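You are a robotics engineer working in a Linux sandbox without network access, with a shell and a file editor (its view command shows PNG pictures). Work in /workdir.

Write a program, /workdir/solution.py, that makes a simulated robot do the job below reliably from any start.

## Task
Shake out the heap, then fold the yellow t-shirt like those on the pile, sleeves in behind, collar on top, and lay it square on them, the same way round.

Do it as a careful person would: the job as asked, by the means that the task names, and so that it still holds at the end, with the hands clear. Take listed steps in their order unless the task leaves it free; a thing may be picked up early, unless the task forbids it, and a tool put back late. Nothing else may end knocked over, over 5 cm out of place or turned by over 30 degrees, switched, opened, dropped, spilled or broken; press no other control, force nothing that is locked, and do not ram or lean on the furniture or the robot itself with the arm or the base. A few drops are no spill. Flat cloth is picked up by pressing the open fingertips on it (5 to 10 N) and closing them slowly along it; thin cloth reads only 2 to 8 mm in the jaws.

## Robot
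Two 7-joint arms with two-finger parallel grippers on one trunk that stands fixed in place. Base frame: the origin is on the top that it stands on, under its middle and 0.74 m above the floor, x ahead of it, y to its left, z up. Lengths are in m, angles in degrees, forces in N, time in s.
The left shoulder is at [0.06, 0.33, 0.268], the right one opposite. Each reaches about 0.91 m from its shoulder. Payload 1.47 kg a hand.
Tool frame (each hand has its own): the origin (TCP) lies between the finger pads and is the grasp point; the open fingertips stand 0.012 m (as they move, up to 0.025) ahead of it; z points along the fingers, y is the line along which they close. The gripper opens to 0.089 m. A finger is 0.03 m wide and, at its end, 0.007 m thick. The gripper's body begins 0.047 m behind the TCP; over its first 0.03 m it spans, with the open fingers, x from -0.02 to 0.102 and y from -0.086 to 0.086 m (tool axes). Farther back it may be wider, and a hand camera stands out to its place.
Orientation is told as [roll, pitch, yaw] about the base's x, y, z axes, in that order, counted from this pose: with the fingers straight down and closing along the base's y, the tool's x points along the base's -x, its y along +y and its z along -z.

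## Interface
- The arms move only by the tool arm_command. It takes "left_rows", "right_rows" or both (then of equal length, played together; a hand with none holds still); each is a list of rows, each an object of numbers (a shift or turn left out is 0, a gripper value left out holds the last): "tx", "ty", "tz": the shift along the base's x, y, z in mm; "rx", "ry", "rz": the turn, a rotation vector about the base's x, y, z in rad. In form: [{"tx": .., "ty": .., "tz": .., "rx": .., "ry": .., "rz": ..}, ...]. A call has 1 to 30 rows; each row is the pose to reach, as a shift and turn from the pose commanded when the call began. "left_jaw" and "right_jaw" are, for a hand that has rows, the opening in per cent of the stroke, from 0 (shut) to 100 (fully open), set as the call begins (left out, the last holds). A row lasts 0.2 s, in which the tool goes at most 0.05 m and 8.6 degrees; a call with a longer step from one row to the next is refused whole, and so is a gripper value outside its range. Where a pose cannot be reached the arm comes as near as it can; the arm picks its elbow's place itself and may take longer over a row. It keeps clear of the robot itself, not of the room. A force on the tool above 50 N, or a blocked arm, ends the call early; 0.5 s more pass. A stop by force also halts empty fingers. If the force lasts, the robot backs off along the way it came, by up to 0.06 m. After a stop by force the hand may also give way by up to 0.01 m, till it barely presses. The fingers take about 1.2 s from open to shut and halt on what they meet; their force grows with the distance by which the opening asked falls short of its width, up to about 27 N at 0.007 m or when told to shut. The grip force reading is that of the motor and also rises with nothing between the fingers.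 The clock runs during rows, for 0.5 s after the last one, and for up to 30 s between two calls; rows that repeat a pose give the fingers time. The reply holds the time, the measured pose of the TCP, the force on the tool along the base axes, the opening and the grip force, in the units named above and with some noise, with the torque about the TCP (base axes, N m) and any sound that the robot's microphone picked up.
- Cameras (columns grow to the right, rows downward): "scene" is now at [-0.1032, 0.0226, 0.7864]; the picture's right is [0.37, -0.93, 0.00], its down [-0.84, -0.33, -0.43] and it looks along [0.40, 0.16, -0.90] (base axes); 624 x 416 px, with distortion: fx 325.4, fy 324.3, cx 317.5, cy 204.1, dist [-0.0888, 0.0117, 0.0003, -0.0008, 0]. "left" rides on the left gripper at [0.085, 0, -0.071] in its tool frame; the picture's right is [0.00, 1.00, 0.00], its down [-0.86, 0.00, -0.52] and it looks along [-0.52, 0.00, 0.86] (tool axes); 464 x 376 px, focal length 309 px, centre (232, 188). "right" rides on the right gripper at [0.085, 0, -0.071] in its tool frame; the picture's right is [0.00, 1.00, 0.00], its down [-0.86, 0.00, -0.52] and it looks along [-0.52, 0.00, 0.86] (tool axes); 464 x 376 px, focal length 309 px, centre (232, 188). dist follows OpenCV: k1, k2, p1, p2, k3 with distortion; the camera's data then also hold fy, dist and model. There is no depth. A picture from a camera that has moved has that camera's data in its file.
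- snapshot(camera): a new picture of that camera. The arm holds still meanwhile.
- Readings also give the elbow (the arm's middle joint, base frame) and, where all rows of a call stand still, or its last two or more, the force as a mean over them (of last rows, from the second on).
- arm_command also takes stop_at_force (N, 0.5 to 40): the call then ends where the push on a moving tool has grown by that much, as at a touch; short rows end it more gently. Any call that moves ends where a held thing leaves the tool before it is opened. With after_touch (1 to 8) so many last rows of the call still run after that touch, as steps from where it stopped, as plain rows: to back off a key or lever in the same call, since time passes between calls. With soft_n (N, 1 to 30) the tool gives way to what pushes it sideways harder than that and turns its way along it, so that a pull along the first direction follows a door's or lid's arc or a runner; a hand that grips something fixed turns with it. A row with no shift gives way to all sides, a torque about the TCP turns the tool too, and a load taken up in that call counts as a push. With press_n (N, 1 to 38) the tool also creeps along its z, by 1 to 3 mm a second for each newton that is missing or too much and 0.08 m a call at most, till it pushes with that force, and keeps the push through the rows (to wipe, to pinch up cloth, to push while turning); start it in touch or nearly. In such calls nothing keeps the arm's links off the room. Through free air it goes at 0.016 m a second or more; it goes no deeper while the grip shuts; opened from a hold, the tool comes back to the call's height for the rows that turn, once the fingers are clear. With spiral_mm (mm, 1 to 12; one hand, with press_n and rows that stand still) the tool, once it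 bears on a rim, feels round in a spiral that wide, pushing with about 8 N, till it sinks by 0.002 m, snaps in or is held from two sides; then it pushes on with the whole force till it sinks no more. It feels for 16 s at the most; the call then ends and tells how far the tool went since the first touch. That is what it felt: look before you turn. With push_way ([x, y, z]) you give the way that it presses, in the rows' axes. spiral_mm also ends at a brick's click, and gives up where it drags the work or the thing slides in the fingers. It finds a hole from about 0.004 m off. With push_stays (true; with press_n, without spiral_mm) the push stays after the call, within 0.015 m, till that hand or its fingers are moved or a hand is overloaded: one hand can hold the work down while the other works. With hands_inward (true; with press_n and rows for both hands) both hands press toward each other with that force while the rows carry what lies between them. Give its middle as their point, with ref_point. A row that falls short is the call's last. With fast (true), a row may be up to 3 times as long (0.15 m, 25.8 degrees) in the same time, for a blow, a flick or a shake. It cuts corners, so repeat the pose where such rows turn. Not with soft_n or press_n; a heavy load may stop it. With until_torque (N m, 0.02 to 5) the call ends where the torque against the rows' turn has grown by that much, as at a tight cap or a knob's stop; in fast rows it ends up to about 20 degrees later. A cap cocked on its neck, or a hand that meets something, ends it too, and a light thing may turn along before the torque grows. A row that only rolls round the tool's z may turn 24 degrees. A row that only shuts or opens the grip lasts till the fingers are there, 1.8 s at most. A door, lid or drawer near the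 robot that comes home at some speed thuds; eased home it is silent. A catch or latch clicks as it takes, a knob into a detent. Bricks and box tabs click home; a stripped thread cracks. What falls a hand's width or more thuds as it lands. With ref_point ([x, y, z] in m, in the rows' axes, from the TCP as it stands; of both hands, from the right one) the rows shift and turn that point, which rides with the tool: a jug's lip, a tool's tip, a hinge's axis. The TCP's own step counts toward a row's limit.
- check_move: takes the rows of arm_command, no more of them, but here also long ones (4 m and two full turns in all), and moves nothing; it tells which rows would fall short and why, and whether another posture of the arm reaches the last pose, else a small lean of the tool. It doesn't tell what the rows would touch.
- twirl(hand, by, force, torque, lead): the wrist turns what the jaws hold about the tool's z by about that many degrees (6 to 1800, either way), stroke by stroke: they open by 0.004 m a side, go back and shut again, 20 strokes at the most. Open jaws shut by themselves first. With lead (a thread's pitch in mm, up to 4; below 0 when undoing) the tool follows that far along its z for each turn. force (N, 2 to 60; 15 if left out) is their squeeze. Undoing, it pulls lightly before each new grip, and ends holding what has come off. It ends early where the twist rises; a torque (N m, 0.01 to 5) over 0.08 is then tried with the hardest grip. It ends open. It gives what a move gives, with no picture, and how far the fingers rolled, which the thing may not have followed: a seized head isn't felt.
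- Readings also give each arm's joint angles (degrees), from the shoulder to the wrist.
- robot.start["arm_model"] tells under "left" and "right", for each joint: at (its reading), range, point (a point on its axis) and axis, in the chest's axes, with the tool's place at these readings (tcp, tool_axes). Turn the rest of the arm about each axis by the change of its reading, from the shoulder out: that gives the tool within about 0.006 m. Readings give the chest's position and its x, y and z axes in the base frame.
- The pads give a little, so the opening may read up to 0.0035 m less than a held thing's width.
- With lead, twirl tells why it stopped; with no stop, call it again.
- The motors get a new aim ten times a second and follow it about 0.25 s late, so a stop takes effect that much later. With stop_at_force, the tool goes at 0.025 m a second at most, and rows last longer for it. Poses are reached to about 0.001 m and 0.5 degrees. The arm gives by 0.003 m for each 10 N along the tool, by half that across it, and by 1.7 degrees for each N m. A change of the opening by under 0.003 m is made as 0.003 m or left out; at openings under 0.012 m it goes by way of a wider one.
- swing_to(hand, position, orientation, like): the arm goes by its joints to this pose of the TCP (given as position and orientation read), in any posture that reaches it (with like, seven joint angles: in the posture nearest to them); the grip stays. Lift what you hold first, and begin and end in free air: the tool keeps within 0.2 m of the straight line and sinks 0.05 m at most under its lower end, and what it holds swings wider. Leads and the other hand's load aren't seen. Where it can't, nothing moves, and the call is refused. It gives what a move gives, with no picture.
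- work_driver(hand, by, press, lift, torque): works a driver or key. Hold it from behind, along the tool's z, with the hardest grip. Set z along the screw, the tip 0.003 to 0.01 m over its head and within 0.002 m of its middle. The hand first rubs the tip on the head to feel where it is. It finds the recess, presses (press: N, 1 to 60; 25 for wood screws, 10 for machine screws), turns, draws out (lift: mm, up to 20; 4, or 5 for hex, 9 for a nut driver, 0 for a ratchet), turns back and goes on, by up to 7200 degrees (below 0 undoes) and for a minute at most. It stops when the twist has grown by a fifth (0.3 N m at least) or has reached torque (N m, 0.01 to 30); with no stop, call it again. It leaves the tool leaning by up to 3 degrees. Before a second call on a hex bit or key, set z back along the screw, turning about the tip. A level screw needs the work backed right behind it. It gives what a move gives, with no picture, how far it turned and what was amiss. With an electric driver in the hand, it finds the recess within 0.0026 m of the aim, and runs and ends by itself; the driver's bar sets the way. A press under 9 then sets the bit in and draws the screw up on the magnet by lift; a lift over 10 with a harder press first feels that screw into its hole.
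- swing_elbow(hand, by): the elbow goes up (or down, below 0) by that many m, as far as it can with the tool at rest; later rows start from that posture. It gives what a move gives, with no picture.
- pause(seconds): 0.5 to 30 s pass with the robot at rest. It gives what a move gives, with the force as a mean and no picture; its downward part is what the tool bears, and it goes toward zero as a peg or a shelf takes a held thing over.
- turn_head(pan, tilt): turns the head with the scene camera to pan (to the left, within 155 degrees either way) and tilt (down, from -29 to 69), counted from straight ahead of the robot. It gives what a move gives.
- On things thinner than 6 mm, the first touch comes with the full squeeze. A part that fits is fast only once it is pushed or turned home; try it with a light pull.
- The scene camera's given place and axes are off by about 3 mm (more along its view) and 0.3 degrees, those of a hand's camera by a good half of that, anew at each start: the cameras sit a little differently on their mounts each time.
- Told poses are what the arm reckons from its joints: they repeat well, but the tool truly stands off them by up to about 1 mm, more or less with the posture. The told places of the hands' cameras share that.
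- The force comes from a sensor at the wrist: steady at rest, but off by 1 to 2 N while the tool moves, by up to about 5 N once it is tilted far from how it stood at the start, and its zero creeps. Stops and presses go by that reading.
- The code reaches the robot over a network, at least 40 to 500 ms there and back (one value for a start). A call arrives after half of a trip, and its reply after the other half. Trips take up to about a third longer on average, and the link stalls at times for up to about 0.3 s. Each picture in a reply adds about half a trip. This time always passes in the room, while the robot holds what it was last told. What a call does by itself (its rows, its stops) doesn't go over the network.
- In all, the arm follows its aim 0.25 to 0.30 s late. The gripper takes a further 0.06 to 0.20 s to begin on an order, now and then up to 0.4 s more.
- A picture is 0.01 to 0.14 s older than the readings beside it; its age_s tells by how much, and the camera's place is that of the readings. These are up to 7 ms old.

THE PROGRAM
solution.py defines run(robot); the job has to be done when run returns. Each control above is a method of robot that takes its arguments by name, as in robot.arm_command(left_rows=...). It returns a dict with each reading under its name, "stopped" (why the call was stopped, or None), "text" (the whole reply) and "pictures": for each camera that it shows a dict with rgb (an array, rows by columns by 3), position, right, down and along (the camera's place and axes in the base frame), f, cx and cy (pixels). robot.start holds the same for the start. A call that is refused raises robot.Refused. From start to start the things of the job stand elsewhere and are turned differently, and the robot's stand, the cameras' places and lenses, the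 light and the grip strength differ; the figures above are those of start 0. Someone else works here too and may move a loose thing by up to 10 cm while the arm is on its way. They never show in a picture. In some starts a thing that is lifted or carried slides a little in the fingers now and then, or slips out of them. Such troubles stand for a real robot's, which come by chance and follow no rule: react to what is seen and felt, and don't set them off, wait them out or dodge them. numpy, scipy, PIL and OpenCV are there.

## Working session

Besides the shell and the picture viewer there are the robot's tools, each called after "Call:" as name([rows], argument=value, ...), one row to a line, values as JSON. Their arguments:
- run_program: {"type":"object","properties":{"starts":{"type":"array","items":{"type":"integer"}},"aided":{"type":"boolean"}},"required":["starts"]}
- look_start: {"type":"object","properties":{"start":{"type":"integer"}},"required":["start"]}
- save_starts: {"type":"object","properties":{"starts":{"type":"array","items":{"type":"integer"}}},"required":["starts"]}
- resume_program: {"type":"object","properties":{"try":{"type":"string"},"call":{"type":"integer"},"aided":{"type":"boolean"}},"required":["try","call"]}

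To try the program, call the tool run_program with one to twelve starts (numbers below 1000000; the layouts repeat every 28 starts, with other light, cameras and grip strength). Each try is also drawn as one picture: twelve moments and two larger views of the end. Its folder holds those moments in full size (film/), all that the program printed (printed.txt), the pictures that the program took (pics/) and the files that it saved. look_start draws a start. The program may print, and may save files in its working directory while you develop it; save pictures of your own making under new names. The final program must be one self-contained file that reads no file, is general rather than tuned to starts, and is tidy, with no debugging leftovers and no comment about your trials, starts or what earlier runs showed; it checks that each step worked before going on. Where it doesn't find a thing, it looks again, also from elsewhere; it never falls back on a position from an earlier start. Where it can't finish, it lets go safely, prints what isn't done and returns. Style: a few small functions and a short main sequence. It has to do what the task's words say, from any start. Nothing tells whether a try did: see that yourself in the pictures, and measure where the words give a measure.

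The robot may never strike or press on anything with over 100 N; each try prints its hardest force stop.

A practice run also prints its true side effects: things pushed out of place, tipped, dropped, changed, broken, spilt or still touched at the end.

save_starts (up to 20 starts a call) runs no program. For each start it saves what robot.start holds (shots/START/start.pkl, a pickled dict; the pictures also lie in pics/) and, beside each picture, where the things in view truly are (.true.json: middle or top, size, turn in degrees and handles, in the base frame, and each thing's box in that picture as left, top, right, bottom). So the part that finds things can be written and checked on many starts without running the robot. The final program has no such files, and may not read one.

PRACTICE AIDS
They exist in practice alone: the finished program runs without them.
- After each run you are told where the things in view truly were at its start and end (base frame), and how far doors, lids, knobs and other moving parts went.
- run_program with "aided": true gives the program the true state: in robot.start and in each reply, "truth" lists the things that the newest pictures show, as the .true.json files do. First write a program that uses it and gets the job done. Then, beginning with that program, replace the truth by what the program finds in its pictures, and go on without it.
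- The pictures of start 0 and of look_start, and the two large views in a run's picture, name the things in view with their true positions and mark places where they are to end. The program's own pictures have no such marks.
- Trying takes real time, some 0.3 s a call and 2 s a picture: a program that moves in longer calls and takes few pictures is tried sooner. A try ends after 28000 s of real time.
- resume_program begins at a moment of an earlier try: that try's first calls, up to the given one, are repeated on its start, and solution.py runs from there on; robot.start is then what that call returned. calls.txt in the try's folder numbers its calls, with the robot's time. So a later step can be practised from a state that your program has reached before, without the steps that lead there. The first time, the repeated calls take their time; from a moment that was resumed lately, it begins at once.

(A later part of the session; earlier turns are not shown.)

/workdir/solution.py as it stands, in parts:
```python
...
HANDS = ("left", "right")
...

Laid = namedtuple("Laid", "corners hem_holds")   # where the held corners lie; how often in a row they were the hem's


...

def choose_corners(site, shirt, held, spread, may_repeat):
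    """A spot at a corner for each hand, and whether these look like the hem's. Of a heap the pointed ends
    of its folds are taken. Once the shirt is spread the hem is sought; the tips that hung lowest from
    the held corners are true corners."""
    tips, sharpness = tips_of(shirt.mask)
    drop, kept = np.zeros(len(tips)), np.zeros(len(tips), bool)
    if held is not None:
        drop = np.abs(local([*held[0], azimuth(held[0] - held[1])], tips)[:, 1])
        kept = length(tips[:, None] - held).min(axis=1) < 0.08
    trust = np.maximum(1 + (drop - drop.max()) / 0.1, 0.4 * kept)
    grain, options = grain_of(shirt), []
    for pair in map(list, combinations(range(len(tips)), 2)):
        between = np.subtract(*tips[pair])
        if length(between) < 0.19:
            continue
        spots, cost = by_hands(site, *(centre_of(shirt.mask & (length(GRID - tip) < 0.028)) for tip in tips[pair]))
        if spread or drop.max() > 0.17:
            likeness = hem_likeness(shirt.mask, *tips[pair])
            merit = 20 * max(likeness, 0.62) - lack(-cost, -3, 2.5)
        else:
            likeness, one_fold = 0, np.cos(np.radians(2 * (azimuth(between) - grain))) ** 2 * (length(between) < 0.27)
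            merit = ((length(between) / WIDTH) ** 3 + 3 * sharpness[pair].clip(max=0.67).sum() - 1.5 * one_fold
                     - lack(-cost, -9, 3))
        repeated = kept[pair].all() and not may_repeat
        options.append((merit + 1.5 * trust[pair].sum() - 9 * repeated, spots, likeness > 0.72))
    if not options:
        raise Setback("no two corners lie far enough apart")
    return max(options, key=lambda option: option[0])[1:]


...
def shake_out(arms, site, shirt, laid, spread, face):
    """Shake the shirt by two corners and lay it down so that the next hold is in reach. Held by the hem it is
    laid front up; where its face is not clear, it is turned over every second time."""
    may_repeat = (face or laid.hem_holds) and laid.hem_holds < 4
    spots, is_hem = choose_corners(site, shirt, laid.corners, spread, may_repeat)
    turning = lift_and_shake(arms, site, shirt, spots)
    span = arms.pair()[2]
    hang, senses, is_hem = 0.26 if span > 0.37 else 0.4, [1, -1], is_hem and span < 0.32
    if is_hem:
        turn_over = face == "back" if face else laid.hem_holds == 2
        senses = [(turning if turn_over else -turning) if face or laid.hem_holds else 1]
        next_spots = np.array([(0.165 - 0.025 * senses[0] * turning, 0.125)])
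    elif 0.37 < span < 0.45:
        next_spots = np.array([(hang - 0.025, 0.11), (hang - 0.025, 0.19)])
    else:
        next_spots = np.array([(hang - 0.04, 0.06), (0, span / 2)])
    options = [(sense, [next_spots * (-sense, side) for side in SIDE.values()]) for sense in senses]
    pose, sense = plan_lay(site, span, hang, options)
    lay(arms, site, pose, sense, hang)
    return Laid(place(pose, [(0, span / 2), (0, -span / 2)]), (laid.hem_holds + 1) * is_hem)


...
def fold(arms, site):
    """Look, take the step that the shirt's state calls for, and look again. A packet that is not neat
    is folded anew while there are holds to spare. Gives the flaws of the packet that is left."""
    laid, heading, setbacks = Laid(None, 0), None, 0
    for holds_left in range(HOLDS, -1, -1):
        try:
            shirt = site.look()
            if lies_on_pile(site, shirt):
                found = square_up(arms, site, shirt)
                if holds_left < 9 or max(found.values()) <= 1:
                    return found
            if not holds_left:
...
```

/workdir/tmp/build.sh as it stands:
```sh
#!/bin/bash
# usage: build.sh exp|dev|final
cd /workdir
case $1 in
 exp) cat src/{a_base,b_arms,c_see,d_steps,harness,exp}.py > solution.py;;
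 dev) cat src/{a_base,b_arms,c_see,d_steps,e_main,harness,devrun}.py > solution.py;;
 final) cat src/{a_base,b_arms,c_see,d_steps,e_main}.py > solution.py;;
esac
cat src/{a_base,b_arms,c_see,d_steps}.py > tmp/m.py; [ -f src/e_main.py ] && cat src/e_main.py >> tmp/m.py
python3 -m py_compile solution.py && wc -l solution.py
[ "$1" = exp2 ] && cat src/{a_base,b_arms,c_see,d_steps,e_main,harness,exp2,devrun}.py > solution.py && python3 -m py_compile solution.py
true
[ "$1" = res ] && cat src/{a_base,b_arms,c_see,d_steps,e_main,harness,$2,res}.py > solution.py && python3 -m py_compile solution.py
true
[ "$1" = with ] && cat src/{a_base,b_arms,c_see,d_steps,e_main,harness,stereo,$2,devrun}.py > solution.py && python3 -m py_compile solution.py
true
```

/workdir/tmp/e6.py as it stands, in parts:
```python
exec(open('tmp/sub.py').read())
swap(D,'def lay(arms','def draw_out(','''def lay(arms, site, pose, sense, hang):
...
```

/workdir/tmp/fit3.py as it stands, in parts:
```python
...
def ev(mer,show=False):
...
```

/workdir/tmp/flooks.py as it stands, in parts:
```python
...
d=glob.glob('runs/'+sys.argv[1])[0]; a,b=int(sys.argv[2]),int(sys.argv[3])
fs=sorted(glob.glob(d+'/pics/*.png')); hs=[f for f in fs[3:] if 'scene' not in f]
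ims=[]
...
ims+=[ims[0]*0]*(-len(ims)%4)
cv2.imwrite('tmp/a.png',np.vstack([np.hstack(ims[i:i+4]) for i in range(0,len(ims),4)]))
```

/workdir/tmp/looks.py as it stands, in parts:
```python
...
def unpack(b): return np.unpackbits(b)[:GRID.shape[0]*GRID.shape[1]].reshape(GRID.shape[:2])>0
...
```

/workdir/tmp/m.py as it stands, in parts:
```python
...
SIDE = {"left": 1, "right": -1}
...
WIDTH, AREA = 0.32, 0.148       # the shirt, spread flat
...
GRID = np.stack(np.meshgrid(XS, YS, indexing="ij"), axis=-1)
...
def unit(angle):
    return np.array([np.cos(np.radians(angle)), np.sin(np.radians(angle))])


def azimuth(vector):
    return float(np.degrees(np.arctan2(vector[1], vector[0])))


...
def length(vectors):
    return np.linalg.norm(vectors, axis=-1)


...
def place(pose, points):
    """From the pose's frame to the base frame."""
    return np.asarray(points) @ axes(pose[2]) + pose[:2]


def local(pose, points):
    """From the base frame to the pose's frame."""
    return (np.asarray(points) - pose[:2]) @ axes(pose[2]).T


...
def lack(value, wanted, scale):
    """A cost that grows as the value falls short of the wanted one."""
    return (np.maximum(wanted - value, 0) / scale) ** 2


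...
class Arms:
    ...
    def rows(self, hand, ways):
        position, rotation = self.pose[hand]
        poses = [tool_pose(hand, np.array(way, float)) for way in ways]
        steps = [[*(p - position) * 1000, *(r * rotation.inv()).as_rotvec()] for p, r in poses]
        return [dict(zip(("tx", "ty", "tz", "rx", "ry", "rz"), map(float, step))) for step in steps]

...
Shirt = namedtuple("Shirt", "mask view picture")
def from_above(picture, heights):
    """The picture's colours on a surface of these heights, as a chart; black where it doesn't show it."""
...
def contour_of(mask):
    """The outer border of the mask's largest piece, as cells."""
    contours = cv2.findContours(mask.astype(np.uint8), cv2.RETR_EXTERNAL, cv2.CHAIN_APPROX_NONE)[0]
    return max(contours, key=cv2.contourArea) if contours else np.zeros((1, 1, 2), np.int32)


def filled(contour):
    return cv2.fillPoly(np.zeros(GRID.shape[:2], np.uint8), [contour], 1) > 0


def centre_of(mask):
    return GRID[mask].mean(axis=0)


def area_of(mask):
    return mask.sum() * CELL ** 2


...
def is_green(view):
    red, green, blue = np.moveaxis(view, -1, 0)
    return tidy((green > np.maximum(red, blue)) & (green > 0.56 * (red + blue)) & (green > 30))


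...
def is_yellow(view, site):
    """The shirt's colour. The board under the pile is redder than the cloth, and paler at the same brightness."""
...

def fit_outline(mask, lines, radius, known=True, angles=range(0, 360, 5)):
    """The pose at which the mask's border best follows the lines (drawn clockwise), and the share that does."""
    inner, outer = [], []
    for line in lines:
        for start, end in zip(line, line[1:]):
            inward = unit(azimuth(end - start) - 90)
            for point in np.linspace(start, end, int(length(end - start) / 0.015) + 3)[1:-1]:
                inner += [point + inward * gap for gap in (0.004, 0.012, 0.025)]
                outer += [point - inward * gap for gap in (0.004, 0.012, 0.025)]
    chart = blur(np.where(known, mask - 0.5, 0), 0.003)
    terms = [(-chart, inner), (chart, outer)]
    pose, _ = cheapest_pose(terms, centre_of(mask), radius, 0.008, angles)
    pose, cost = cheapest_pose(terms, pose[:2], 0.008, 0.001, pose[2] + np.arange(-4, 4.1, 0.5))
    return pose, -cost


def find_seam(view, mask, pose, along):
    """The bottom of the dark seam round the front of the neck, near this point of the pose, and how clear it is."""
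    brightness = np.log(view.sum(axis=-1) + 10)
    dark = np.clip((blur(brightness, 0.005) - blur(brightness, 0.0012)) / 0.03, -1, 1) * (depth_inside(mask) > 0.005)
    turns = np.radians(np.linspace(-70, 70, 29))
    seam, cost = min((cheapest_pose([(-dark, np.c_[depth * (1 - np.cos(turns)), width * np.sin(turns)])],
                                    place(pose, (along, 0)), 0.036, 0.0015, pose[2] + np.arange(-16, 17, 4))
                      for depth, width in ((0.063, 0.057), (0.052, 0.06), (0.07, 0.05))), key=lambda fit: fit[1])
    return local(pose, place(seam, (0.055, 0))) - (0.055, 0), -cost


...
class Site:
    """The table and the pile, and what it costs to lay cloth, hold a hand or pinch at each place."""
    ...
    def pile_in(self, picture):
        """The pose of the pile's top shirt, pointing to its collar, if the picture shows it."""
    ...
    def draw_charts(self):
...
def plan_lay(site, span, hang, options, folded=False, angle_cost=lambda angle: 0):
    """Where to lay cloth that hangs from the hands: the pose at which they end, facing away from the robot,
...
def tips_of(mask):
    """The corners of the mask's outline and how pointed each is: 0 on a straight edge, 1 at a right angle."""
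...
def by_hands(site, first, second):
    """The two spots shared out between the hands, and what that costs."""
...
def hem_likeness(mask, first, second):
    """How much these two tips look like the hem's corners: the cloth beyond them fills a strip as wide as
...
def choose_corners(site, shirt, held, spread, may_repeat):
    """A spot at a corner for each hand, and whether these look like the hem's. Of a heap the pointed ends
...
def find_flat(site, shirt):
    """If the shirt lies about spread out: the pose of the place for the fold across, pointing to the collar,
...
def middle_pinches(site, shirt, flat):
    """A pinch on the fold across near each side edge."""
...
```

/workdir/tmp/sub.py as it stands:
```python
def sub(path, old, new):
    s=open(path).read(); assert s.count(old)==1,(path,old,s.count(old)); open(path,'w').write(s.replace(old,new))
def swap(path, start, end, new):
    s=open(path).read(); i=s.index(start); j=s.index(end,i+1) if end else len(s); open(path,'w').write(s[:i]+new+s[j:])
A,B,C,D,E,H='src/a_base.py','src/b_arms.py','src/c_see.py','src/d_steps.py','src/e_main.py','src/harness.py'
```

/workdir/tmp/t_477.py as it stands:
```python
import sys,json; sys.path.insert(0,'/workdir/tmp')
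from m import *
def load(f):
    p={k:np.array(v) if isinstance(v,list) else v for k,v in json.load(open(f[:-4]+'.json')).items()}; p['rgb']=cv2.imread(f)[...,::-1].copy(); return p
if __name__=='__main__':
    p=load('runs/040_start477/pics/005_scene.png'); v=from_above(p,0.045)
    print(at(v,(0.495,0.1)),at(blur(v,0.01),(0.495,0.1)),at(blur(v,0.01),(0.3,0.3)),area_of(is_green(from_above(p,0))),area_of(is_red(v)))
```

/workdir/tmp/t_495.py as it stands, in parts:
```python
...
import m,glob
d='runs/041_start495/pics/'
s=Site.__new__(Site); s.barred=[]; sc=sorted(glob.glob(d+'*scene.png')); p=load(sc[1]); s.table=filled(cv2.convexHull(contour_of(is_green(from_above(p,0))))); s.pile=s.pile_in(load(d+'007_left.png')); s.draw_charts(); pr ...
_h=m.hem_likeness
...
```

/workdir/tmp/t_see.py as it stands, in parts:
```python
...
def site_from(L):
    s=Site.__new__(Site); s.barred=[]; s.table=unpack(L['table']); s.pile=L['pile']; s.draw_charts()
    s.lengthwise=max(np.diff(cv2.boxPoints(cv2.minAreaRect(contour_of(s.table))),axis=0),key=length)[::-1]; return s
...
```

```bash
cd /workdir && cat > tmp/t_495b.py <<'EOF'
import sys; sys.path.insert(0,'/workdir/tmp')
from t_477 import *
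import m,glob
d='runs/041_start495/pics/'
s=Site.__new__(Site); s.barred=[]; sc=sorted(glob.glob(d+'*scene.png')); p=load(sc[1]); s.table=filled(cv2.convexHull(contour_of(is_green(from_above(p,0))))); s.pile=s.pile_in(load(d+'007_left.png')); s.draw_charts(); print(s.pile)
TR=[]
for nm in('fit_outline','find_seam'):
    def w(f):
        def g(*a,**k): r=f(*a,**k); TR.append(round(r[1],2)); return r
        return g
    setattr(m,nm,w(getattr(m,nm)))
fs=sorted(glob.glob(d+'*.png'),key=lambda f:int(f.split('/')[-1].split('_')[0])); hs=[f for f in fs[3:] if 'scene' not in f]
ims=[]
for f in hs[2:]:
    p=load(f); v=from_above(p,s.drape+0.005); sh=Shirt(filled(contour_of(is_yellow(v,s))),v,p); TR.clear()
    fl,face=find_flat(s,sh)
    print(f.split('/')[-1],round(area_of(sh.mask)/AREA,2),None if fl is None else fl.round(2),face,TR,round(middle_pinches(s,sh,fl)[1],1) if fl is not None else '')
    im=cv2.resize(p['rgb'][...,::-1],None,fx=0.56,fy=0.56,interpolation=cv2.INTER_AREA); cv2.putText(im,f.split('/')[-1][:-4],(4,16),0,0.5,(0,0,255),2); ims.append(im)
ims+=[ims[0]*0]*(-len(ims)%6)
cv2.imwrite('tmp/a.png',np.vstack([np.hstack(ims[i:i+6]) for i in range(0,len(ims),6)]))
EOF
python3 tmp/t_495b.py
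```

```text
[  0.36692092   0.13537451 128.5       ]
047_left.png 0.56 None None [] 
080_left.png 0.69 None None [0.56, 0.4, 0.52, 0.25, 0.48, 0.14] 
113_left.png 0.74 [ 2.900e-01 -4.000e-02  2.405e+02] None [0.55, 0.57, 0.68, 0.56, 0.47, 0.56] 0.5
154_left.png 0.33 None None [] 
182_left.png 0.54 None None [] 
211_left.png 0.76 [ 3.000e-01 -2.000e-02  2.415e+02] None [0.53, 0.4, 0.63, 0.33, 0.5, 0.45] 0.7
240_left.png 0.84 [ 3.200e-01 -2.000e-02  2.585e+02] back [0.6, 0.39, 0.63, 0.4, 0.72, 0.47] 1.0
274_left.png 0.79 [ 3.10e-01 -2.00e-02  2.53e+02] None [0.5, 0.42, 0.62, 0.38, 0.55, 0.4] 0.8
302_left.png 0.8 [4.400e-01 2.200e-01 2.715e+02] None [0.43, 0.49, 0.46, 0.44, 0.49, 0.54] 5.0
336_left.png 0.79 [4.400e-01 2.200e-01 2.725e+02] None [0.43, 0.55, 0.46, 0.44, 0.49, 0.52] 4.9
370_left.png 0.79 [4.400e-01 2.200e-01 2.725e+02] None [0.42, 0.59, 0.47, 0.45, 0.49, 0.53] 4.9
391_left.png 0.31 None None [] 
423_left.png 0.54 None None [] 
450_left.png 0.8 [3.50e-01 1.20e-01 3.08e+02] None [0.49, 0.55, 0.66, 0.56, 0.51, 0.54] 4.8
476_left.png 0.84 [ 0.41  0.2  67.5 ] None [0.43, 0.44, 0.55, 0.49, 0.53, 0.65] 6.0
502_left.png 0.67 None None [0.49, 0.51, 0.42, 0.31, 0.4, 0.46] 
529_left.png 0.83 [ 3.1e-01 -3.0e-02  5.2e+01] None [0.44, 0.38, 0.57, 0.51, 0.57, 0.41] 0.8
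556_left.png 0.71 [ 2.90e-01 -2.00e-02  2.33e+02] front [0.7, 0.74, 0.53, 0.71, 0.46, 0.74] 0.3
582_left.png 0.28 None None [] 
585_left.png 0.48 None None [] 
612_left.png 0.35 None None [] 
631_right.png 0.25 None None [] 
664_right.png 0.27 None None [] 
700_left.png 0.66 [3.80e-01 2.00e-01 2.21e+02] front [0.6, 0.77, 0.5, 0.52, 0.47, 0.08] 4.9
725_left.png 0.29 None None [] 
728_left.png 0.48 None None [] 
745_left.png 0.48 None None [] 
766_left.png 0.48 None None [] 
785_right.png 0.34 None None [] 
816_left.png 0.62 None None [] 
843_left.png 0.65 None None [0.51, 0.38, 0.46, 0.52, 0.43, 0.34] 
869_left.png 0.62 None None [] 
```

View /workdir/tmp/a.png

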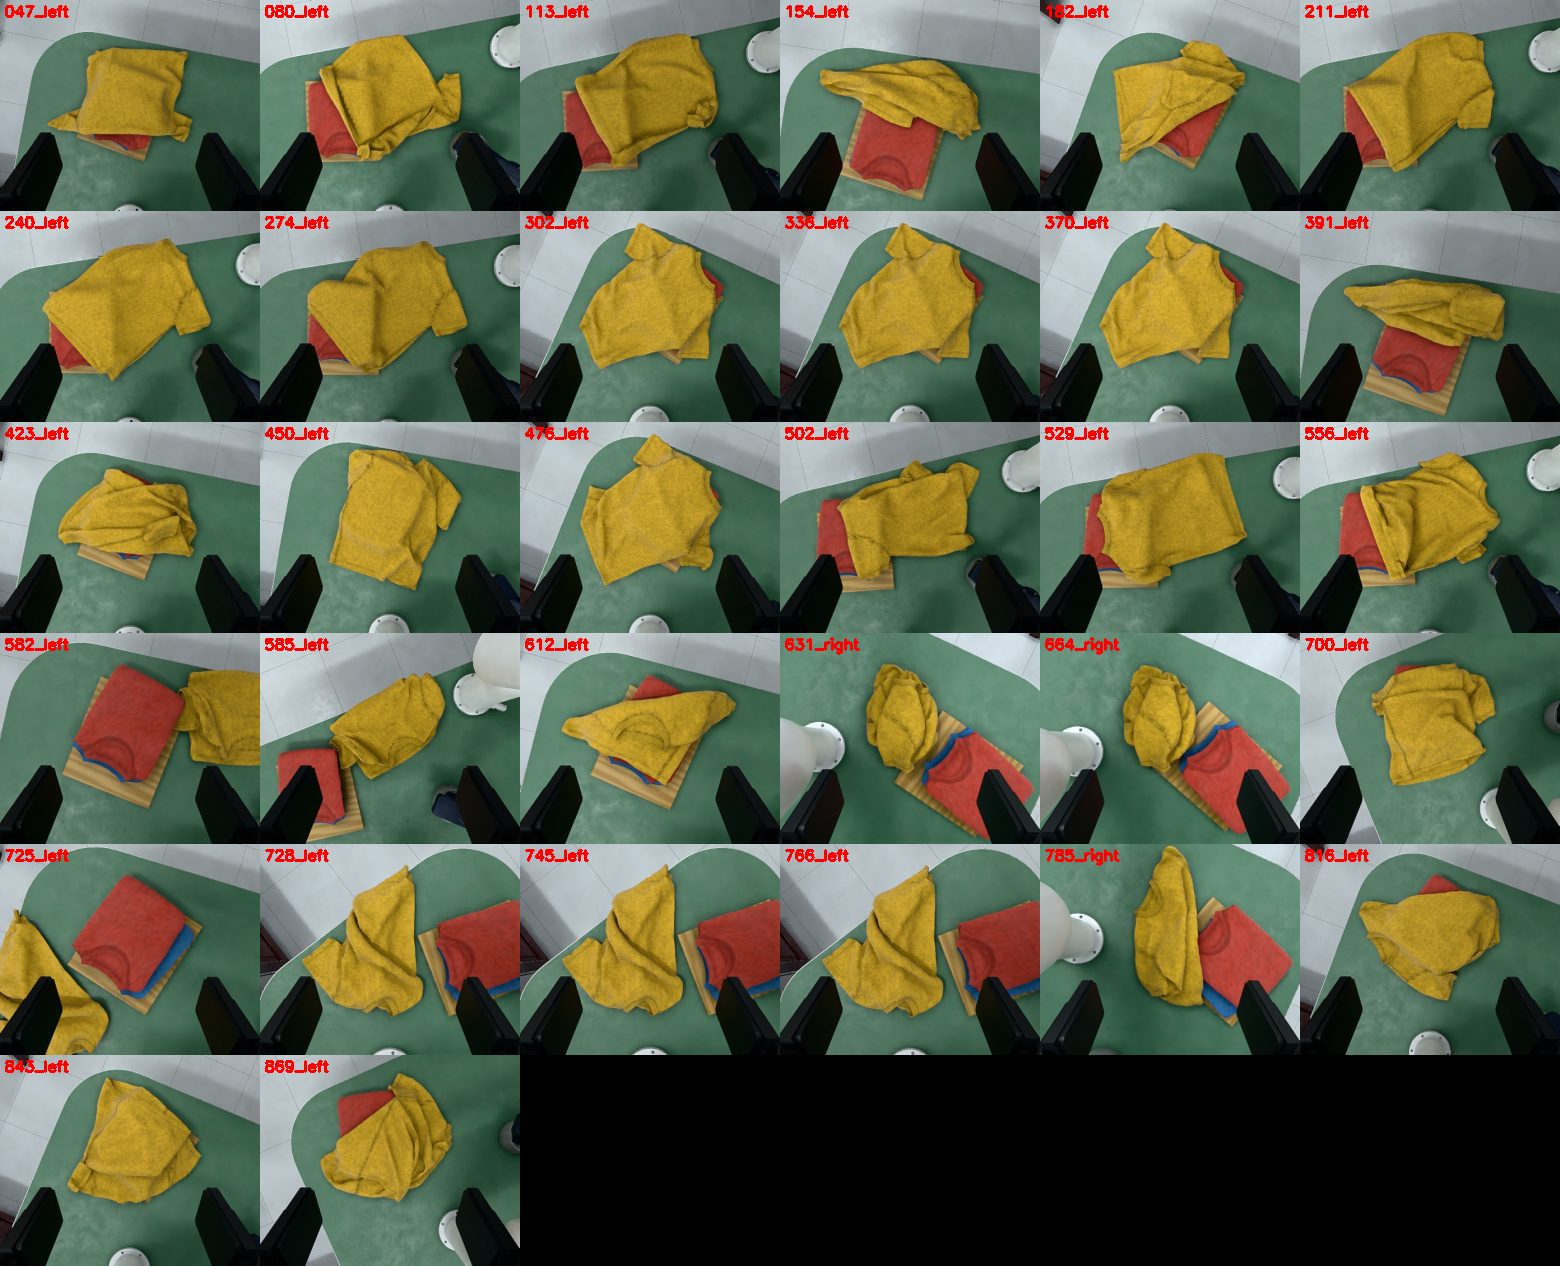

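```bash
cd /workdir && cat > tmp/t_495c.py <<'EOF'
import sys; sys.path.insert(0,'/workdir/tmp')
from t_477 import *
import m,glob
d='runs/041_start495/pics/'
s=Site.__new__(Site); s.barred=[]; sc=sorted(glob.glob(d+'*scene.png')); p=load(sc[1]); s.table=filled(cv2.convexHull(contour_of(is_green(from_above(p,0))))); s.pile=s.pile_in(load(d+'007_left.png')); s.draw_charts(); print(s.pile)
for sense in (1,-1):
  for turning in (1,-1):
    ns=np.array([(0.165-0.025*sense*turning,0.125)])
    print(sense,turning,plan_lay(s,0.28,0.4,[(sense,[ns*(-sense,side) for side in SIDE.values()])]))
ims=[]
for f in ('240_left','274_left','302_left','476_left'):
    p=load(d+f+'.png'); v=from_above(p,s.drape+0.005); sh=Shirt(filled(contour_of(is_yellow(v,s))),v,p)
    sp,ish=choose_corners(s,sh,None,True,True); line=azimuth(sp['left']-sp['right']); print(f,sp,ish,line,np.sign((centre_of(sh.mask)-(sp['left']+sp['right'])/2)@unit(line-90)))
    ims.append(cv2.resize(p['rgb'][10:300,60:400,::-1],None,fx=2,fy=2,interpolation=cv2.INTER_CUBIC))
cv2.imwrite('tmp/a.png',np.vstack([np.hstack(ims[:2]),np.hstack(ims[2:])]))
EOF
python3 tmp/t_495c.py
```

```text
[  0.36692092   0.13537451 128.5       ]
1 1 (array([ 0.37,  0.11, 60.  ]), 1)
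1 -1 (array([ 0.39,  0.15, 60.  ]), 1)
-1 1 (array([ 0.2 , -0.18, 60.  ]), -1)
-1 -1 (array([ 0.24, -0.14, 65.  ]), -1)
240_left {'left': array([0.2179589 , 0.20372603]), 'right': array([ 0.08563158, -0.10201754])} True 66.59680108263427 1.0
274_left {'left': array([0.24872, 0.17428]), 'right': array([ 0.08830698, -0.09717209])} True 59.419284773217285 1.0
302_left {'left': array([0.59638835, 0.19947573]), 'right': array([0.50905263, 0.01073684])} True 65.16846041065368 -1.0
476_left {'left': array([0.45994595, 0.38518147]), 'right': array([0.27133708, 0.38962921])} True -1.3508901899658916 1.0
```

View /workdir/tmp/a.png

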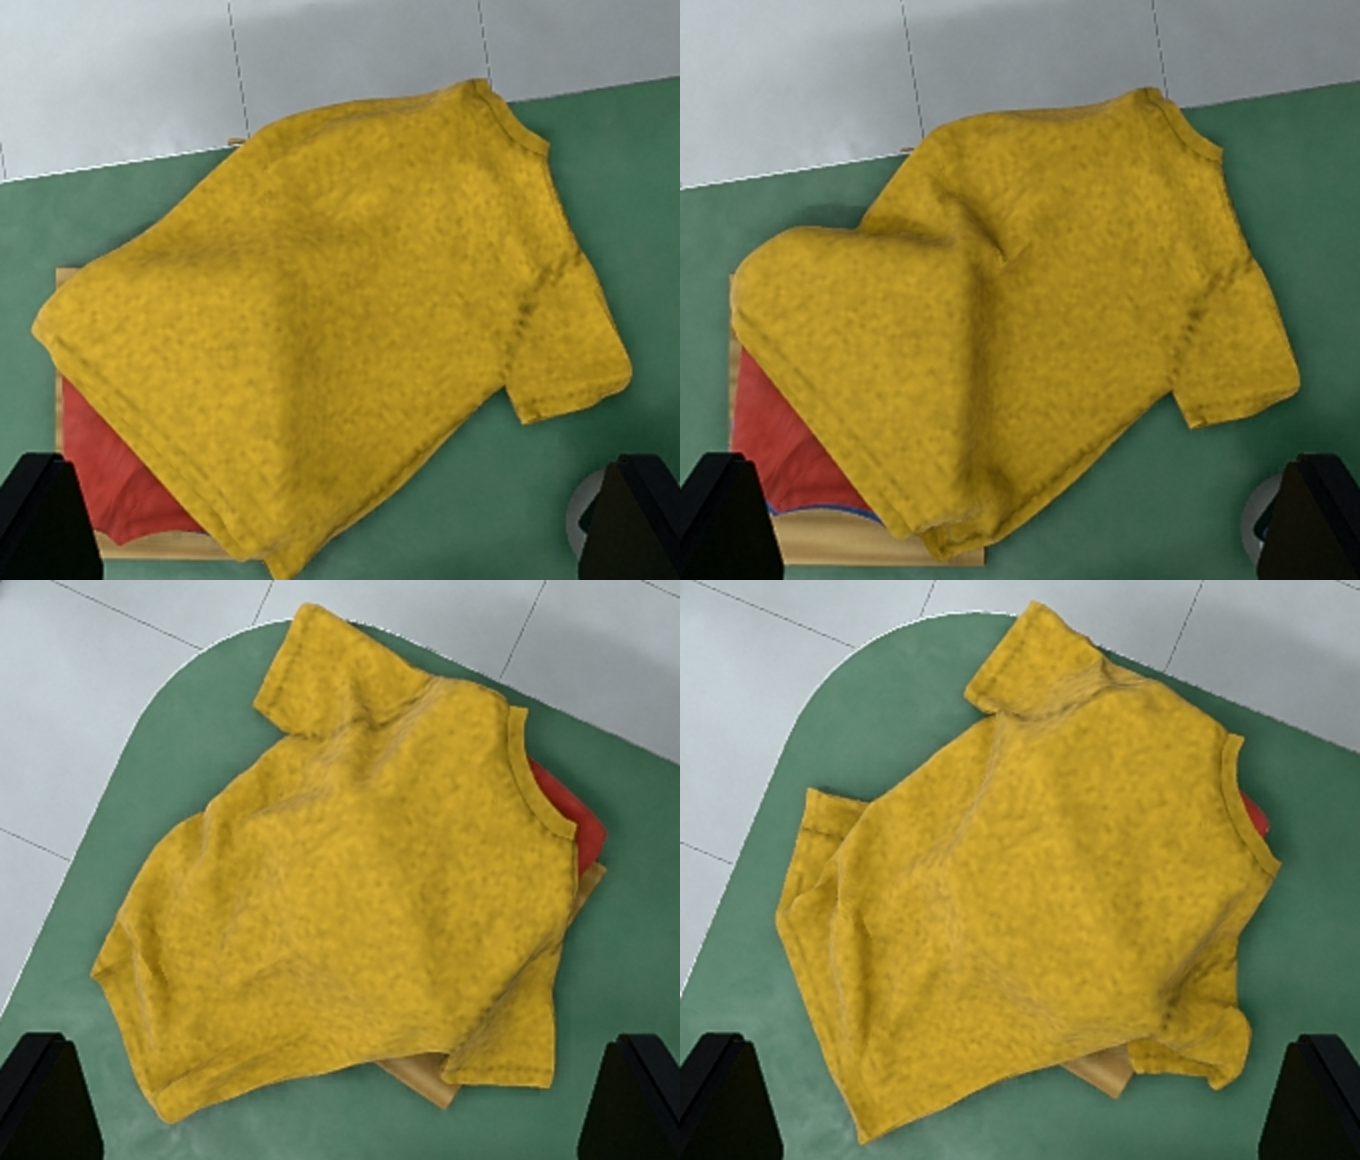

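```bash
cd /workdir && cat > tmp/t_fm.py <<'EOF'
import sys; sys.path.insert(0,'/workdir/tmp')
from t_477 import *
import m,glob,pickle
ims=[]; out=[]
for d in sorted(glob.glob('runs/'+sys.argv[1])):
    fs=sorted(glob.glob(d+'/pics/*.png')); sc=[f for f in fs if 'scene' in f]; hs=[f for f in fs[3:] if 'scene' not in f]
    if len(hs)<3: continue
    s=Site.__new__(Site); s.barred=[]; p=load(sc[1]); s.table=filled(cv2.convexHull(contour_of(is_green(from_above(p,0)))))
    s.pile=s.pile_in(load(hs[0])); s.draw_charts()
    span,hang=0.435,0.26; ns=np.array([(hang-0.025,0.11),(hang-0.025,0.19)])
    pose,sense=plan_lay(s,span,hang,[(se,[ns*(-se,side) for side in SIDE.values()]) for se in (1,-1)]); held=place(pose,[(0,span/2),(0,-span/2)])
    p=load(hs[2]); v=from_above(p,s.drape+0.005); sh=Shirt(filled(contour_of(is_yellow(v,s))),v,p)
    tips,_=tips_of(sh.mask); drop=np.abs(local([*held[0],azimuth(held[0]-held[1])],tips)[:,1]); kept=length(tips[:,None]-held).min(axis=1)<0.08
    trust=np.maximum(1+(drop-drop.max())/0.1,0.4*kept); rows=[]
    for pair in map(list,combinations(range(len(tips)),2)):
        if length(np.subtract(*tips[pair]))<0.19: continue
        _,cost=by_hands(s,*(centre_of(sh.mask&(length(GRID-t)<0.028)) for t in tips[pair])); lk=hem_likeness(sh.mask,*tips[pair])
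        rows.append((round(float(20*max(lk,0.62)-lack(-cost,-3,2.5)+1.5*trust[pair].sum()-9*kept[pair].all()),2),round(float(lk),2),int(kept[pair].sum()),round(float(drop[pair].min()),2)))
    print(d[5:],sorted(rows)[::-1][:3],flush=True); out.append((d,s.table,s.pile,p,held))
pickle.dump(out,open('tmp/first.pkl','wb'))
EOF
python3 tmp/t_fm.py '04[01]*'
```

```text
040_start476 [(15.29, 0.73, 0, 0.05), (15.29, 0.7, 0, 0.17), (15.23, 0.69, 0, 0.17)]
040_start478 [(21.31, 0.95, 0, 0.22), (16.15, 0.74, 1, 0.02), (15.72, 0.71, 0, 0.02)]
040_start479 [(22.32, 0.98, 0, 0.25), (17.54, 0.79, 1, 0.01), (15.21, 0.66, 1, 0.0)]
040_start480 [(21.87, 0.94, 0, 0.26), (19.08, 0.86, 1, 0.01), (17.31, 0.76, 1, 0.01)]
040_start481 [(22.89, 1.0, 0, 0.24), (17.27, 0.77, 1, 0.02), (15.45, 0.67, 1, 0.01)]
040_start482 [(22.09, 0.96, 0, 0.23), (18.3, 0.83, 1, 0.03), (15.18, 0.67, 1, 0.04)]
040_start483 [(21.31, 0.92, 0, 0.22), (16.56, 0.73, 1, 0.02), (14.5, 0.57, 1, 0.03)]
040_start484 [(22.13, 0.96, 0, 0.21), (17.61, 0.78, 1, 0.05), (14.73, 0.63, 1, 0.05)]
040_start485 [(22.46, 0.99, 0, 0.24), (17.61, 0.79, 1, 0.02), (15.35, 0.66, 1, 0.0)]
040_start486 [(20.74, 0.93, 0, 0.2), (15.2, 0.73, 0, 0.04), (13.9, 0.48, 0, 0.02)]
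040_start487 [(21.24, 0.95, 0, 0.21), (17.65, 0.82, 1, 0.02), (15.38, 0.69, 1, 0.01)]
041_start488 [(21.91, 0.96, 0, 0.22), (18.06, 0.83, 1, 0.02), (16.5, 0.72, 1, 0.0)]
041_start489 [(18.9, 0.8, 0, 0.22), (17.52, 0.77, 1, 0.02), (14.5, 0.57, 1, 0.05)]
041_start490 [(23.46, 1.03, 0, 0.24), (17.84, 0.8, 1, 0.02), (15.36, 0.66, 1, 0.02)]
041_start491 [(22.32, 0.99, 0, 0.22), (15.51, 0.69, 1, 0.02), (14.5, 0.46, 1, 0.02)]
041_start492 [(21.75, 0.96, 0, 0.24), (16.76, 0.75, 1, 0.01), (15.31, 0.66, 1, 0.02)]
041_start493 [(20.93, 1.04, 0, 0.05), (17.25, 0.79, 0, 0.05), (14.95, 0.69, 0, 0.05)]
041_start494 [(22.32, 0.99, 0, 0.23), (18.82, 0.85, 1, 0.0), (18.46, 0.84, 1, 0.03)]
041_start495 [(17.5, 0.77, 1, 0.01), (17.37, 0.76, 0, 0.21), (14.5, 0.57, 1, 0.05)]
041_start496 [(22.06, 0.98, 0, 0.21), (17.63, 0.78, 1, 0.01), (17.52, 0.79, 1, 0.04)]
041_start497 [(22.39, 0.98, 0, 0.21), (17.89, 0.79, 1, 0.02), (17.56, 0.81, 1, 0.05)]
041_start498 [(21.57, 0.93, 0, 0.24), (17.37, 0.8, 0, 0.02), (15.59, 0.69, 1, 0.0)]
041_start499 [(23.08, 1.02, 0, 0.23), (17.49, 0.78, 1, 0.03), (16.4, 0.72, 1, 0.02)]
```

```bash
cd /workdir && cat > tmp/t_495d.py <<'EOF'
import sys; sys.path.insert(0,'/workdir/tmp')
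from t_477 import *
import m,glob
d='runs/041_start495/pics/'
s=Site.__new__(Site); s.barred=[]; sc=sorted(glob.glob(d+'*scene.png')); p=load(sc[1]); s.table=filled(cv2.convexHull(contour_of(is_green(from_above(p,0))))); s.pile=s.pile_in(load(d+'007_left.png')); s.draw_charts()
held=place(np.array([0.39,0.15,60]),[(0,0.14),(0,-0.14)]); print(held)
for f in ('211_left','240_left','274_left'):
    p=load(d+f+'.png'); v=from_above(p,s.drape+0.005); sh=Shirt(filled(contour_of(is_yellow(v,s))),v,p)
    tips,_=tips_of(sh.mask); drop=np.abs(local([*held[0],azimuth(held[0]-held[1])],tips)[:,1]); kept=length(tips[:,None]-held).min(axis=1)<0.08
    trust=np.maximum(1+(drop-drop.max())/0.1,0.4*kept); rows=[]
    for pair in map(list,combinations(range(len(tips)),2)):
        if length(np.subtract(*tips[pair]))<0.19: continue
        _,cost=by_hands(s,*(centre_of(sh.mask&(length(GRID-t)<0.028)) for t in tips[pair])); lk=hem_likeness(sh.mask,*tips[pair])
        rows.append((round(float(20*max(lk,0.62)-lack(-cost,-3,2.5)+1.5*trust[pair].sum()),2),round(float(lk),2),round(cost,1),int(kept[pair].sum()),tips[pair].round(2).tolist()))
    print(f); [print('   ',r) for r in sorted(rows)[::-1][:4]]
EOF
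python3 tmp/t_495d.py
```

```text
[[0.26875644 0.22      ]
 [0.51124356 0.08      ]]
211_left
    (19.49, 0.9, 3.4, 0, [[0.09, -0.04], [0.25, -0.25]])
    (14.91, 0.65, 3.8, 1, [[0.25, -0.25], [0.48, 0.03]])
    (14.03, 0.63, 1.3, 0, [[0.25, -0.25], [0.16, 0.01]])
    (13.9, 0.57, 4.9, 1, [[0.49, 0.09], [0.25, -0.25]])
240_left
    (18.1, 0.77, 3.8, 0, [[0.07, -0.11], [0.25, -0.23]])
    (17.56, 0.84, 5.7, 1, [[0.21, 0.22], [0.07, -0.11]])
    (16.33, 0.76, 4.0, 0, [[0.07, -0.11], [0.19, 0.14]])
    (16.2, 0.76, 5.4, 1, [[0.07, -0.11], [0.26, 0.21]])
274_left
    (17.87, 0.85, 5.4, 1, [[0.24, 0.19], [0.07, -0.1]])
    (17.81, 0.76, 3.3, 0, [[0.07, -0.1], [0.25, -0.23]])
    (15.95, 0.75, 4.1, 0, [[0.07, -0.1], [0.2, 0.13]])
    (15.79, 0.8, 6.9, 0, [[0.07, -0.1], [0.33, -0.24]])
```

```bash
cd /workdir && python3 - <<'EOF'
import sys; sys.path.insert(0,'tmp')
import pickle,numpy as np
G=pickle.load(open('tmp/gen0.pkl','rb'))+pickle.load(open('tmp/gen1.pkl','rb'))
exec(open('tmp/fit3.py').read().split("print('now'")[0])
sp={g['name']:g['span'] for g in G}
k1=lambda ft:ft['k1_short']+ft['k1_mid']+ft['k1_long']
for p in (0,1.2,1.6):
  for b in (-9,0,1.5,3,5):
    def mer(ft,c,f):
        S=sp[f['name']]
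        return 20*max(ft['old']+0.17*ft['outfar4']+0.35*(ft['sym']-1),0.62)-lack(-c,-3,2.5)+1.5*ft['trust']+ft['k2']*(b if S<0.32 else -9)-p*k1(ft)*(0.39<S<0.47)
    print(p,b,ev(mer))
EOF
```

```text
0 -9 ({'SS': '16/16', 'SS1': '140/140', 'HH1': '1/143', 'HH': '0/23', 'NS': '18/21', 'HSside': '22/30', 'HN': '15/24'}, '82/130', [0.66, 1.03, 1.03, 1.73, 1.73])
0 0 ({'SS': '16/16', 'SS1': '140/140', 'HH1': '118/143', 'HH': '20/23', 'NS': '14/21', 'HSside': '22/30', 'HN': '15/24'}, '98/130', [0.66, 1.03, 1.03, 1.73, 1.73])
0 1.5 ({'SS': '16/16', 'SS1': '140/140', 'HH1': '133/143', 'HH': '20/23', 'NS': '12/21', 'HSside': '22/30', 'HN': '15/24'}, '96/130', [0.66, 1.03, 1.03, 1.73, 1.73])
0 3 ({'SS': '16/16', 'SS1': '140/140', 'HH1': '138/143', 'HH': '20/23', 'NS': '10/21', 'HSside': '21/30', 'HN': '15/24'}, '93/130', [0.66, 1.03, 1.03, 1.73, 1.73])
0 5 ({'SS': '16/16', 'SS1': '139/140', 'HH1': '138/143', 'HH': '22/23', 'NS': '7/21', 'HSside': '21/30', 'HN': '15/24'}, '90/130', [-0.03, 0.66, 1.03, 1.03, 1.73])
1.2 -9 ({'SS': '16/16', 'SS1': '140/140', 'HH1': '1/143', 'HH': '0/23', 'NS': '18/21', 'HSside': '22/30', 'HN': '12/24'}, '79/130', [1.86, 2.23, 2.23, 2.36, 2.59])
1.2 0 ({'SS': '16/16', 'SS1': '140/140', 'HH1': '118/143', 'HH': '20/23', 'NS': '14/21', 'HSside': '22/30', 'HN': '12/24'}, '95/130', [1.86, 2.23, 2.23, 2.36, 2.59])
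1.2 1.5 ({'SS': '16/16', 'SS1': '140/140', 'HH1': '133/143', 'HH': '20/23', 'NS': '12/21', 'HSside': '22/30', 'HN': '12/24'}, '93/130', [1.86, 2.23, 2.23, 2.36, 2.59])
1.2 3 ({'SS': '16/16', 'SS1': '140/140', 'HH1': '138/143', 'HH': '20/23', 'NS': '10/21', 'HSside': '21/30', 'HN': '12/24'}, '90/130', [1.86, 1.97, 2.23, 2.23, 2.36])
1.2 5 ({'SS': '16/16', 'SS1': '139/140', 'HH1': '138/143', 'HH': '22/23', 'NS': '7/21', 'HSside': '21/30', 'HN': '12/24'}, '87/130', [-0.03, 1.86, 2.23, 2.23, 2.36])
1.6 -9 ({'SS': '16/16', 'SS1': '140/140', 'HH1': '1/143', 'HH': '0/23', 'NS': '18/21', 'HSside': '22/30', 'HN': '10/24'}, '77/130', [2.26, 2.36, 2.59, 2.63, 2.63])
1.6 0 ({'SS': '16/16', 'SS1': '140/140', 'HH1': '118/143', 'HH': '20/23', 'NS': '14/21', 'HSside': '22/30', 'HN': '10/24'}, '93/130', [2.26, 2.36, 2.59, 2.63, 2.63])
1.6 1.5 ({'SS': '16/16', 'SS1': '140/140', 'HH1': '133/143', 'HH': '20/23', 'NS': '12/21', 'HSside': '22/30', 'HN': '10/24'}, '91/130', [2.26, 2.36, 2.59, 2.63, 2.63])
1.6 3 ({'SS': '16/16', 'SS1': '140/140', 'HH1': '138/143', 'HH': '20/23', 'NS': '10/21', 'HSside': '21/30', 'HN': '10/24'}, '88/130', [1.97, 2.26, 2.36, 2.59, 2.63])
1.6 5 ({'SS': '16/16', 'SS1': '139/140', 'HH1': '138/143', 'HH': '22/23', 'NS': '7/21', 'HSside': '21/30', 'HN': '10/24'}, '85/130', [-0.03, 2.26, 2.36, 2.59, 2.63])
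```

```bash
cd /workdir && cat > tmp/e.py <<'EOF'
exec(open('tmp/sub.py').read())
sub(D,'''Laid = namedtuple("Laid", "corners hem_holds")   # where the held corners lie; how often in a row they were the hem's
''','''# Where the corners last held lie, whether they are taken for the sleeves, and how often in a row they were the hem's.
Laid = namedtuple("Laid", "corners by_sleeves hem_holds", defaults=(None, False, 0))
''')
sub(D,'def choose_corners(site, shirt, held, spread, may_repeat):','def choose_corners(site, shirt, laid, spread, may_repeat):')
sub(D,'''    drop, kept = np.zeros(len(tips)), np.zeros(len(tips), bool)
''','''    held, drop, kept = laid.corners, np.zeros(len(tips)), np.zeros(len(tips), bool)
''')
sub(D,'''merit = 20 * max(likeness, 0.62) - lack(-cost, -3, 2.5)
''','''merit = 20 * max(likeness, 0.62) - 3 * (laid.by_sleeves and kept[pair].any()) - lack(-cost, -3, 2.5)
''')
sub(D,'choose_corners(site, shirt, laid.corners, spread, may_repeat)','choose_corners(site, shirt, laid, spread, may_repeat)')
sub(D,'''    return Laid(place(pose, [(0, span / 2), (0, -span / 2)]), (laid.hem_holds + 1) * is_hem)
''','''    by_sleeves = span > 0.39 and area_of(shirt.mask) < 0.27 * AREA
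    return Laid(place(pose, [(0, span / 2), (0, -span / 2)]), by_sleeves, (laid.hem_holds + 1) * is_hem)
''')
s=open(E).read(); print(s.count('Laid(None, 0)')); open(E,'w').write(s.replace('Laid(None, 0)','Laid()'))
EOF
python3 tmp/e.py; bash tmp/build.sh final; awk 'length>120' solution.py; diff tmp/solution_v9.py solution.py; cat > tmp/t_same.py <<'EOF'
import sys; sys.path.insert(0,'/workdir/tmp')
from t_see import *
part=int(sys.argv[1]); G=pickle.load(open('tmp/gen%d.pkl'%part,'rb')); n=hit=diff=0
for g in G:
    if g['i']!=1: continue
    s=site_from(g); mask=unpack(g['mask']); sh=Shirt(mask,from_above(g['picture'],s.drape+0.005),g['picture'])
    held=place(g['pose'],[(0,g['span']/2),(0,-g['span']/2)]); r=[]
    for bs in (False,g['span']>0.39):
        sp,ish=choose_corners(s,sh,Laid(held,bs),area_of(mask)>0.73*AREA,False)
        P=np.array([sp[h] for h in HANDS]); d=length(P[:,None]-g['C'][:2]); r.append((bool(max(d[0,0],d[1,1])<0.06 or max(d[0,1],d[1,0])<0.06),bool(ish),P))
    n+=1; hit+=r[1][0]
    if not np.allclose(r[0][2],r[1][2]): print(g['name'],g['prev'],r[0][:2],r[1][:2])
print(n,hit)
if part:
    for d,table,pile,p,held in pickle.load(open('tmp/first.pkl','rb')):
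        s=Site.__new__(Site); s.barred=[]; s.table=table; s.pile=pile; s.draw_charts(); v=from_above(p,s.drape+0.005); sh=Shirt(filled(contour_of(is_yellow(v,s))),v,p)
        r=[choose_corners(s,sh,Laid(held,bs),False,False) for bs in (False,True)]
        if not np.allclose(r[0][0]['left'],r[1][0]['left']) or not np.allclose(r[0][0]['right'],r[1][0]['right']): print(d,r)
EOF
(python3 tmp/t_same.py 0 & python3 tmp/t_same.py 1; wait); timeout 300 python3 tmp/fake.py 0 | tail -3
```

```text
4
1080 solution.py
688c688,689
< Laid = namedtuple("Laid", "corners hem_holds")   # where the held corners lie; how often in a row they were the hem's
---
> # Where the corners last held lie, whether they are taken for the sleeves, and how often in a row they were the hem's.
> Laid = namedtuple("Laid", "corners by_sleeves hem_holds", defaults=(None, False, 0))
735c736
< def choose_corners(site, shirt, held, spread, may_repeat):
---
> def choose_corners(site, shirt, laid, spread, may_repeat):
740c741
<     drop, kept = np.zeros(len(tips)), np.zeros(len(tips), bool)
---
>     held, drop, kept = laid.corners, np.zeros(len(tips)), np.zeros(len(tips), bool)
753c754
<             merit = 20 * max(likeness, 0.62) - lack(-cost, -3, 2.5)
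---
>             merit = 20 * max(likeness, 0.62) - 3 * (laid.by_sleeves and kept[pair].any()) - lack(-cost, -3, 2.5)
791c792
<     spots, is_hem = choose_corners(site, shirt, laid.corners, spread, may_repeat)
---
>     spots, is_hem = choose_corners(site, shirt, laid, spread, may_repeat)
806c807,808
<     return Laid(place(pose, [(0, span / 2), (0, -span / 2)]), (laid.hem_holds + 1) * is_hem)
---
>     by_sleeves = span > 0.39 and area_of(shirt.mask) < 0.27 * AREA
>     return Laid(place(pose, [(0, span / 2), (0, -span / 2)]), by_sleeves, (laid.hem_holds + 1) * is_hem)
1031c1033
<     laid, heading, setbacks = Laid(None, 0), None, 0
---
>     laid, heading, setbacks = Laid(), None, 0
1044c1046
<                 laid, heading = Laid(None, 0), None
---
>                 laid, heading = Laid(), None
1051c1053
<                 laid, heading = Laid(None, 0), fold_in_half(arms, site, shirt, flat)
---
>                 laid, heading = Laid(), fold_in_half(arms, site, shirt, flat)
1059c1061
<                 laid = Laid(None, 0)
---
>                 laid = Laid()
72 70
73 70
runs/041_start495 [({'left': array([0.19489899, 0.04161616]), 'right': array([ 0.40385556, -0.10143333])}, np.True_), ({'left': array([0.54950698, 0.14031628]), 'right': array([ 0.40385556, -0.10143333])}, np.True_)]
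Not done: the shirt could not be folded
```

```bash
cd /workdir && cp -r src src_v10 && cp solution.py tmp/solution_v10.py
```

```text
(no output)
```

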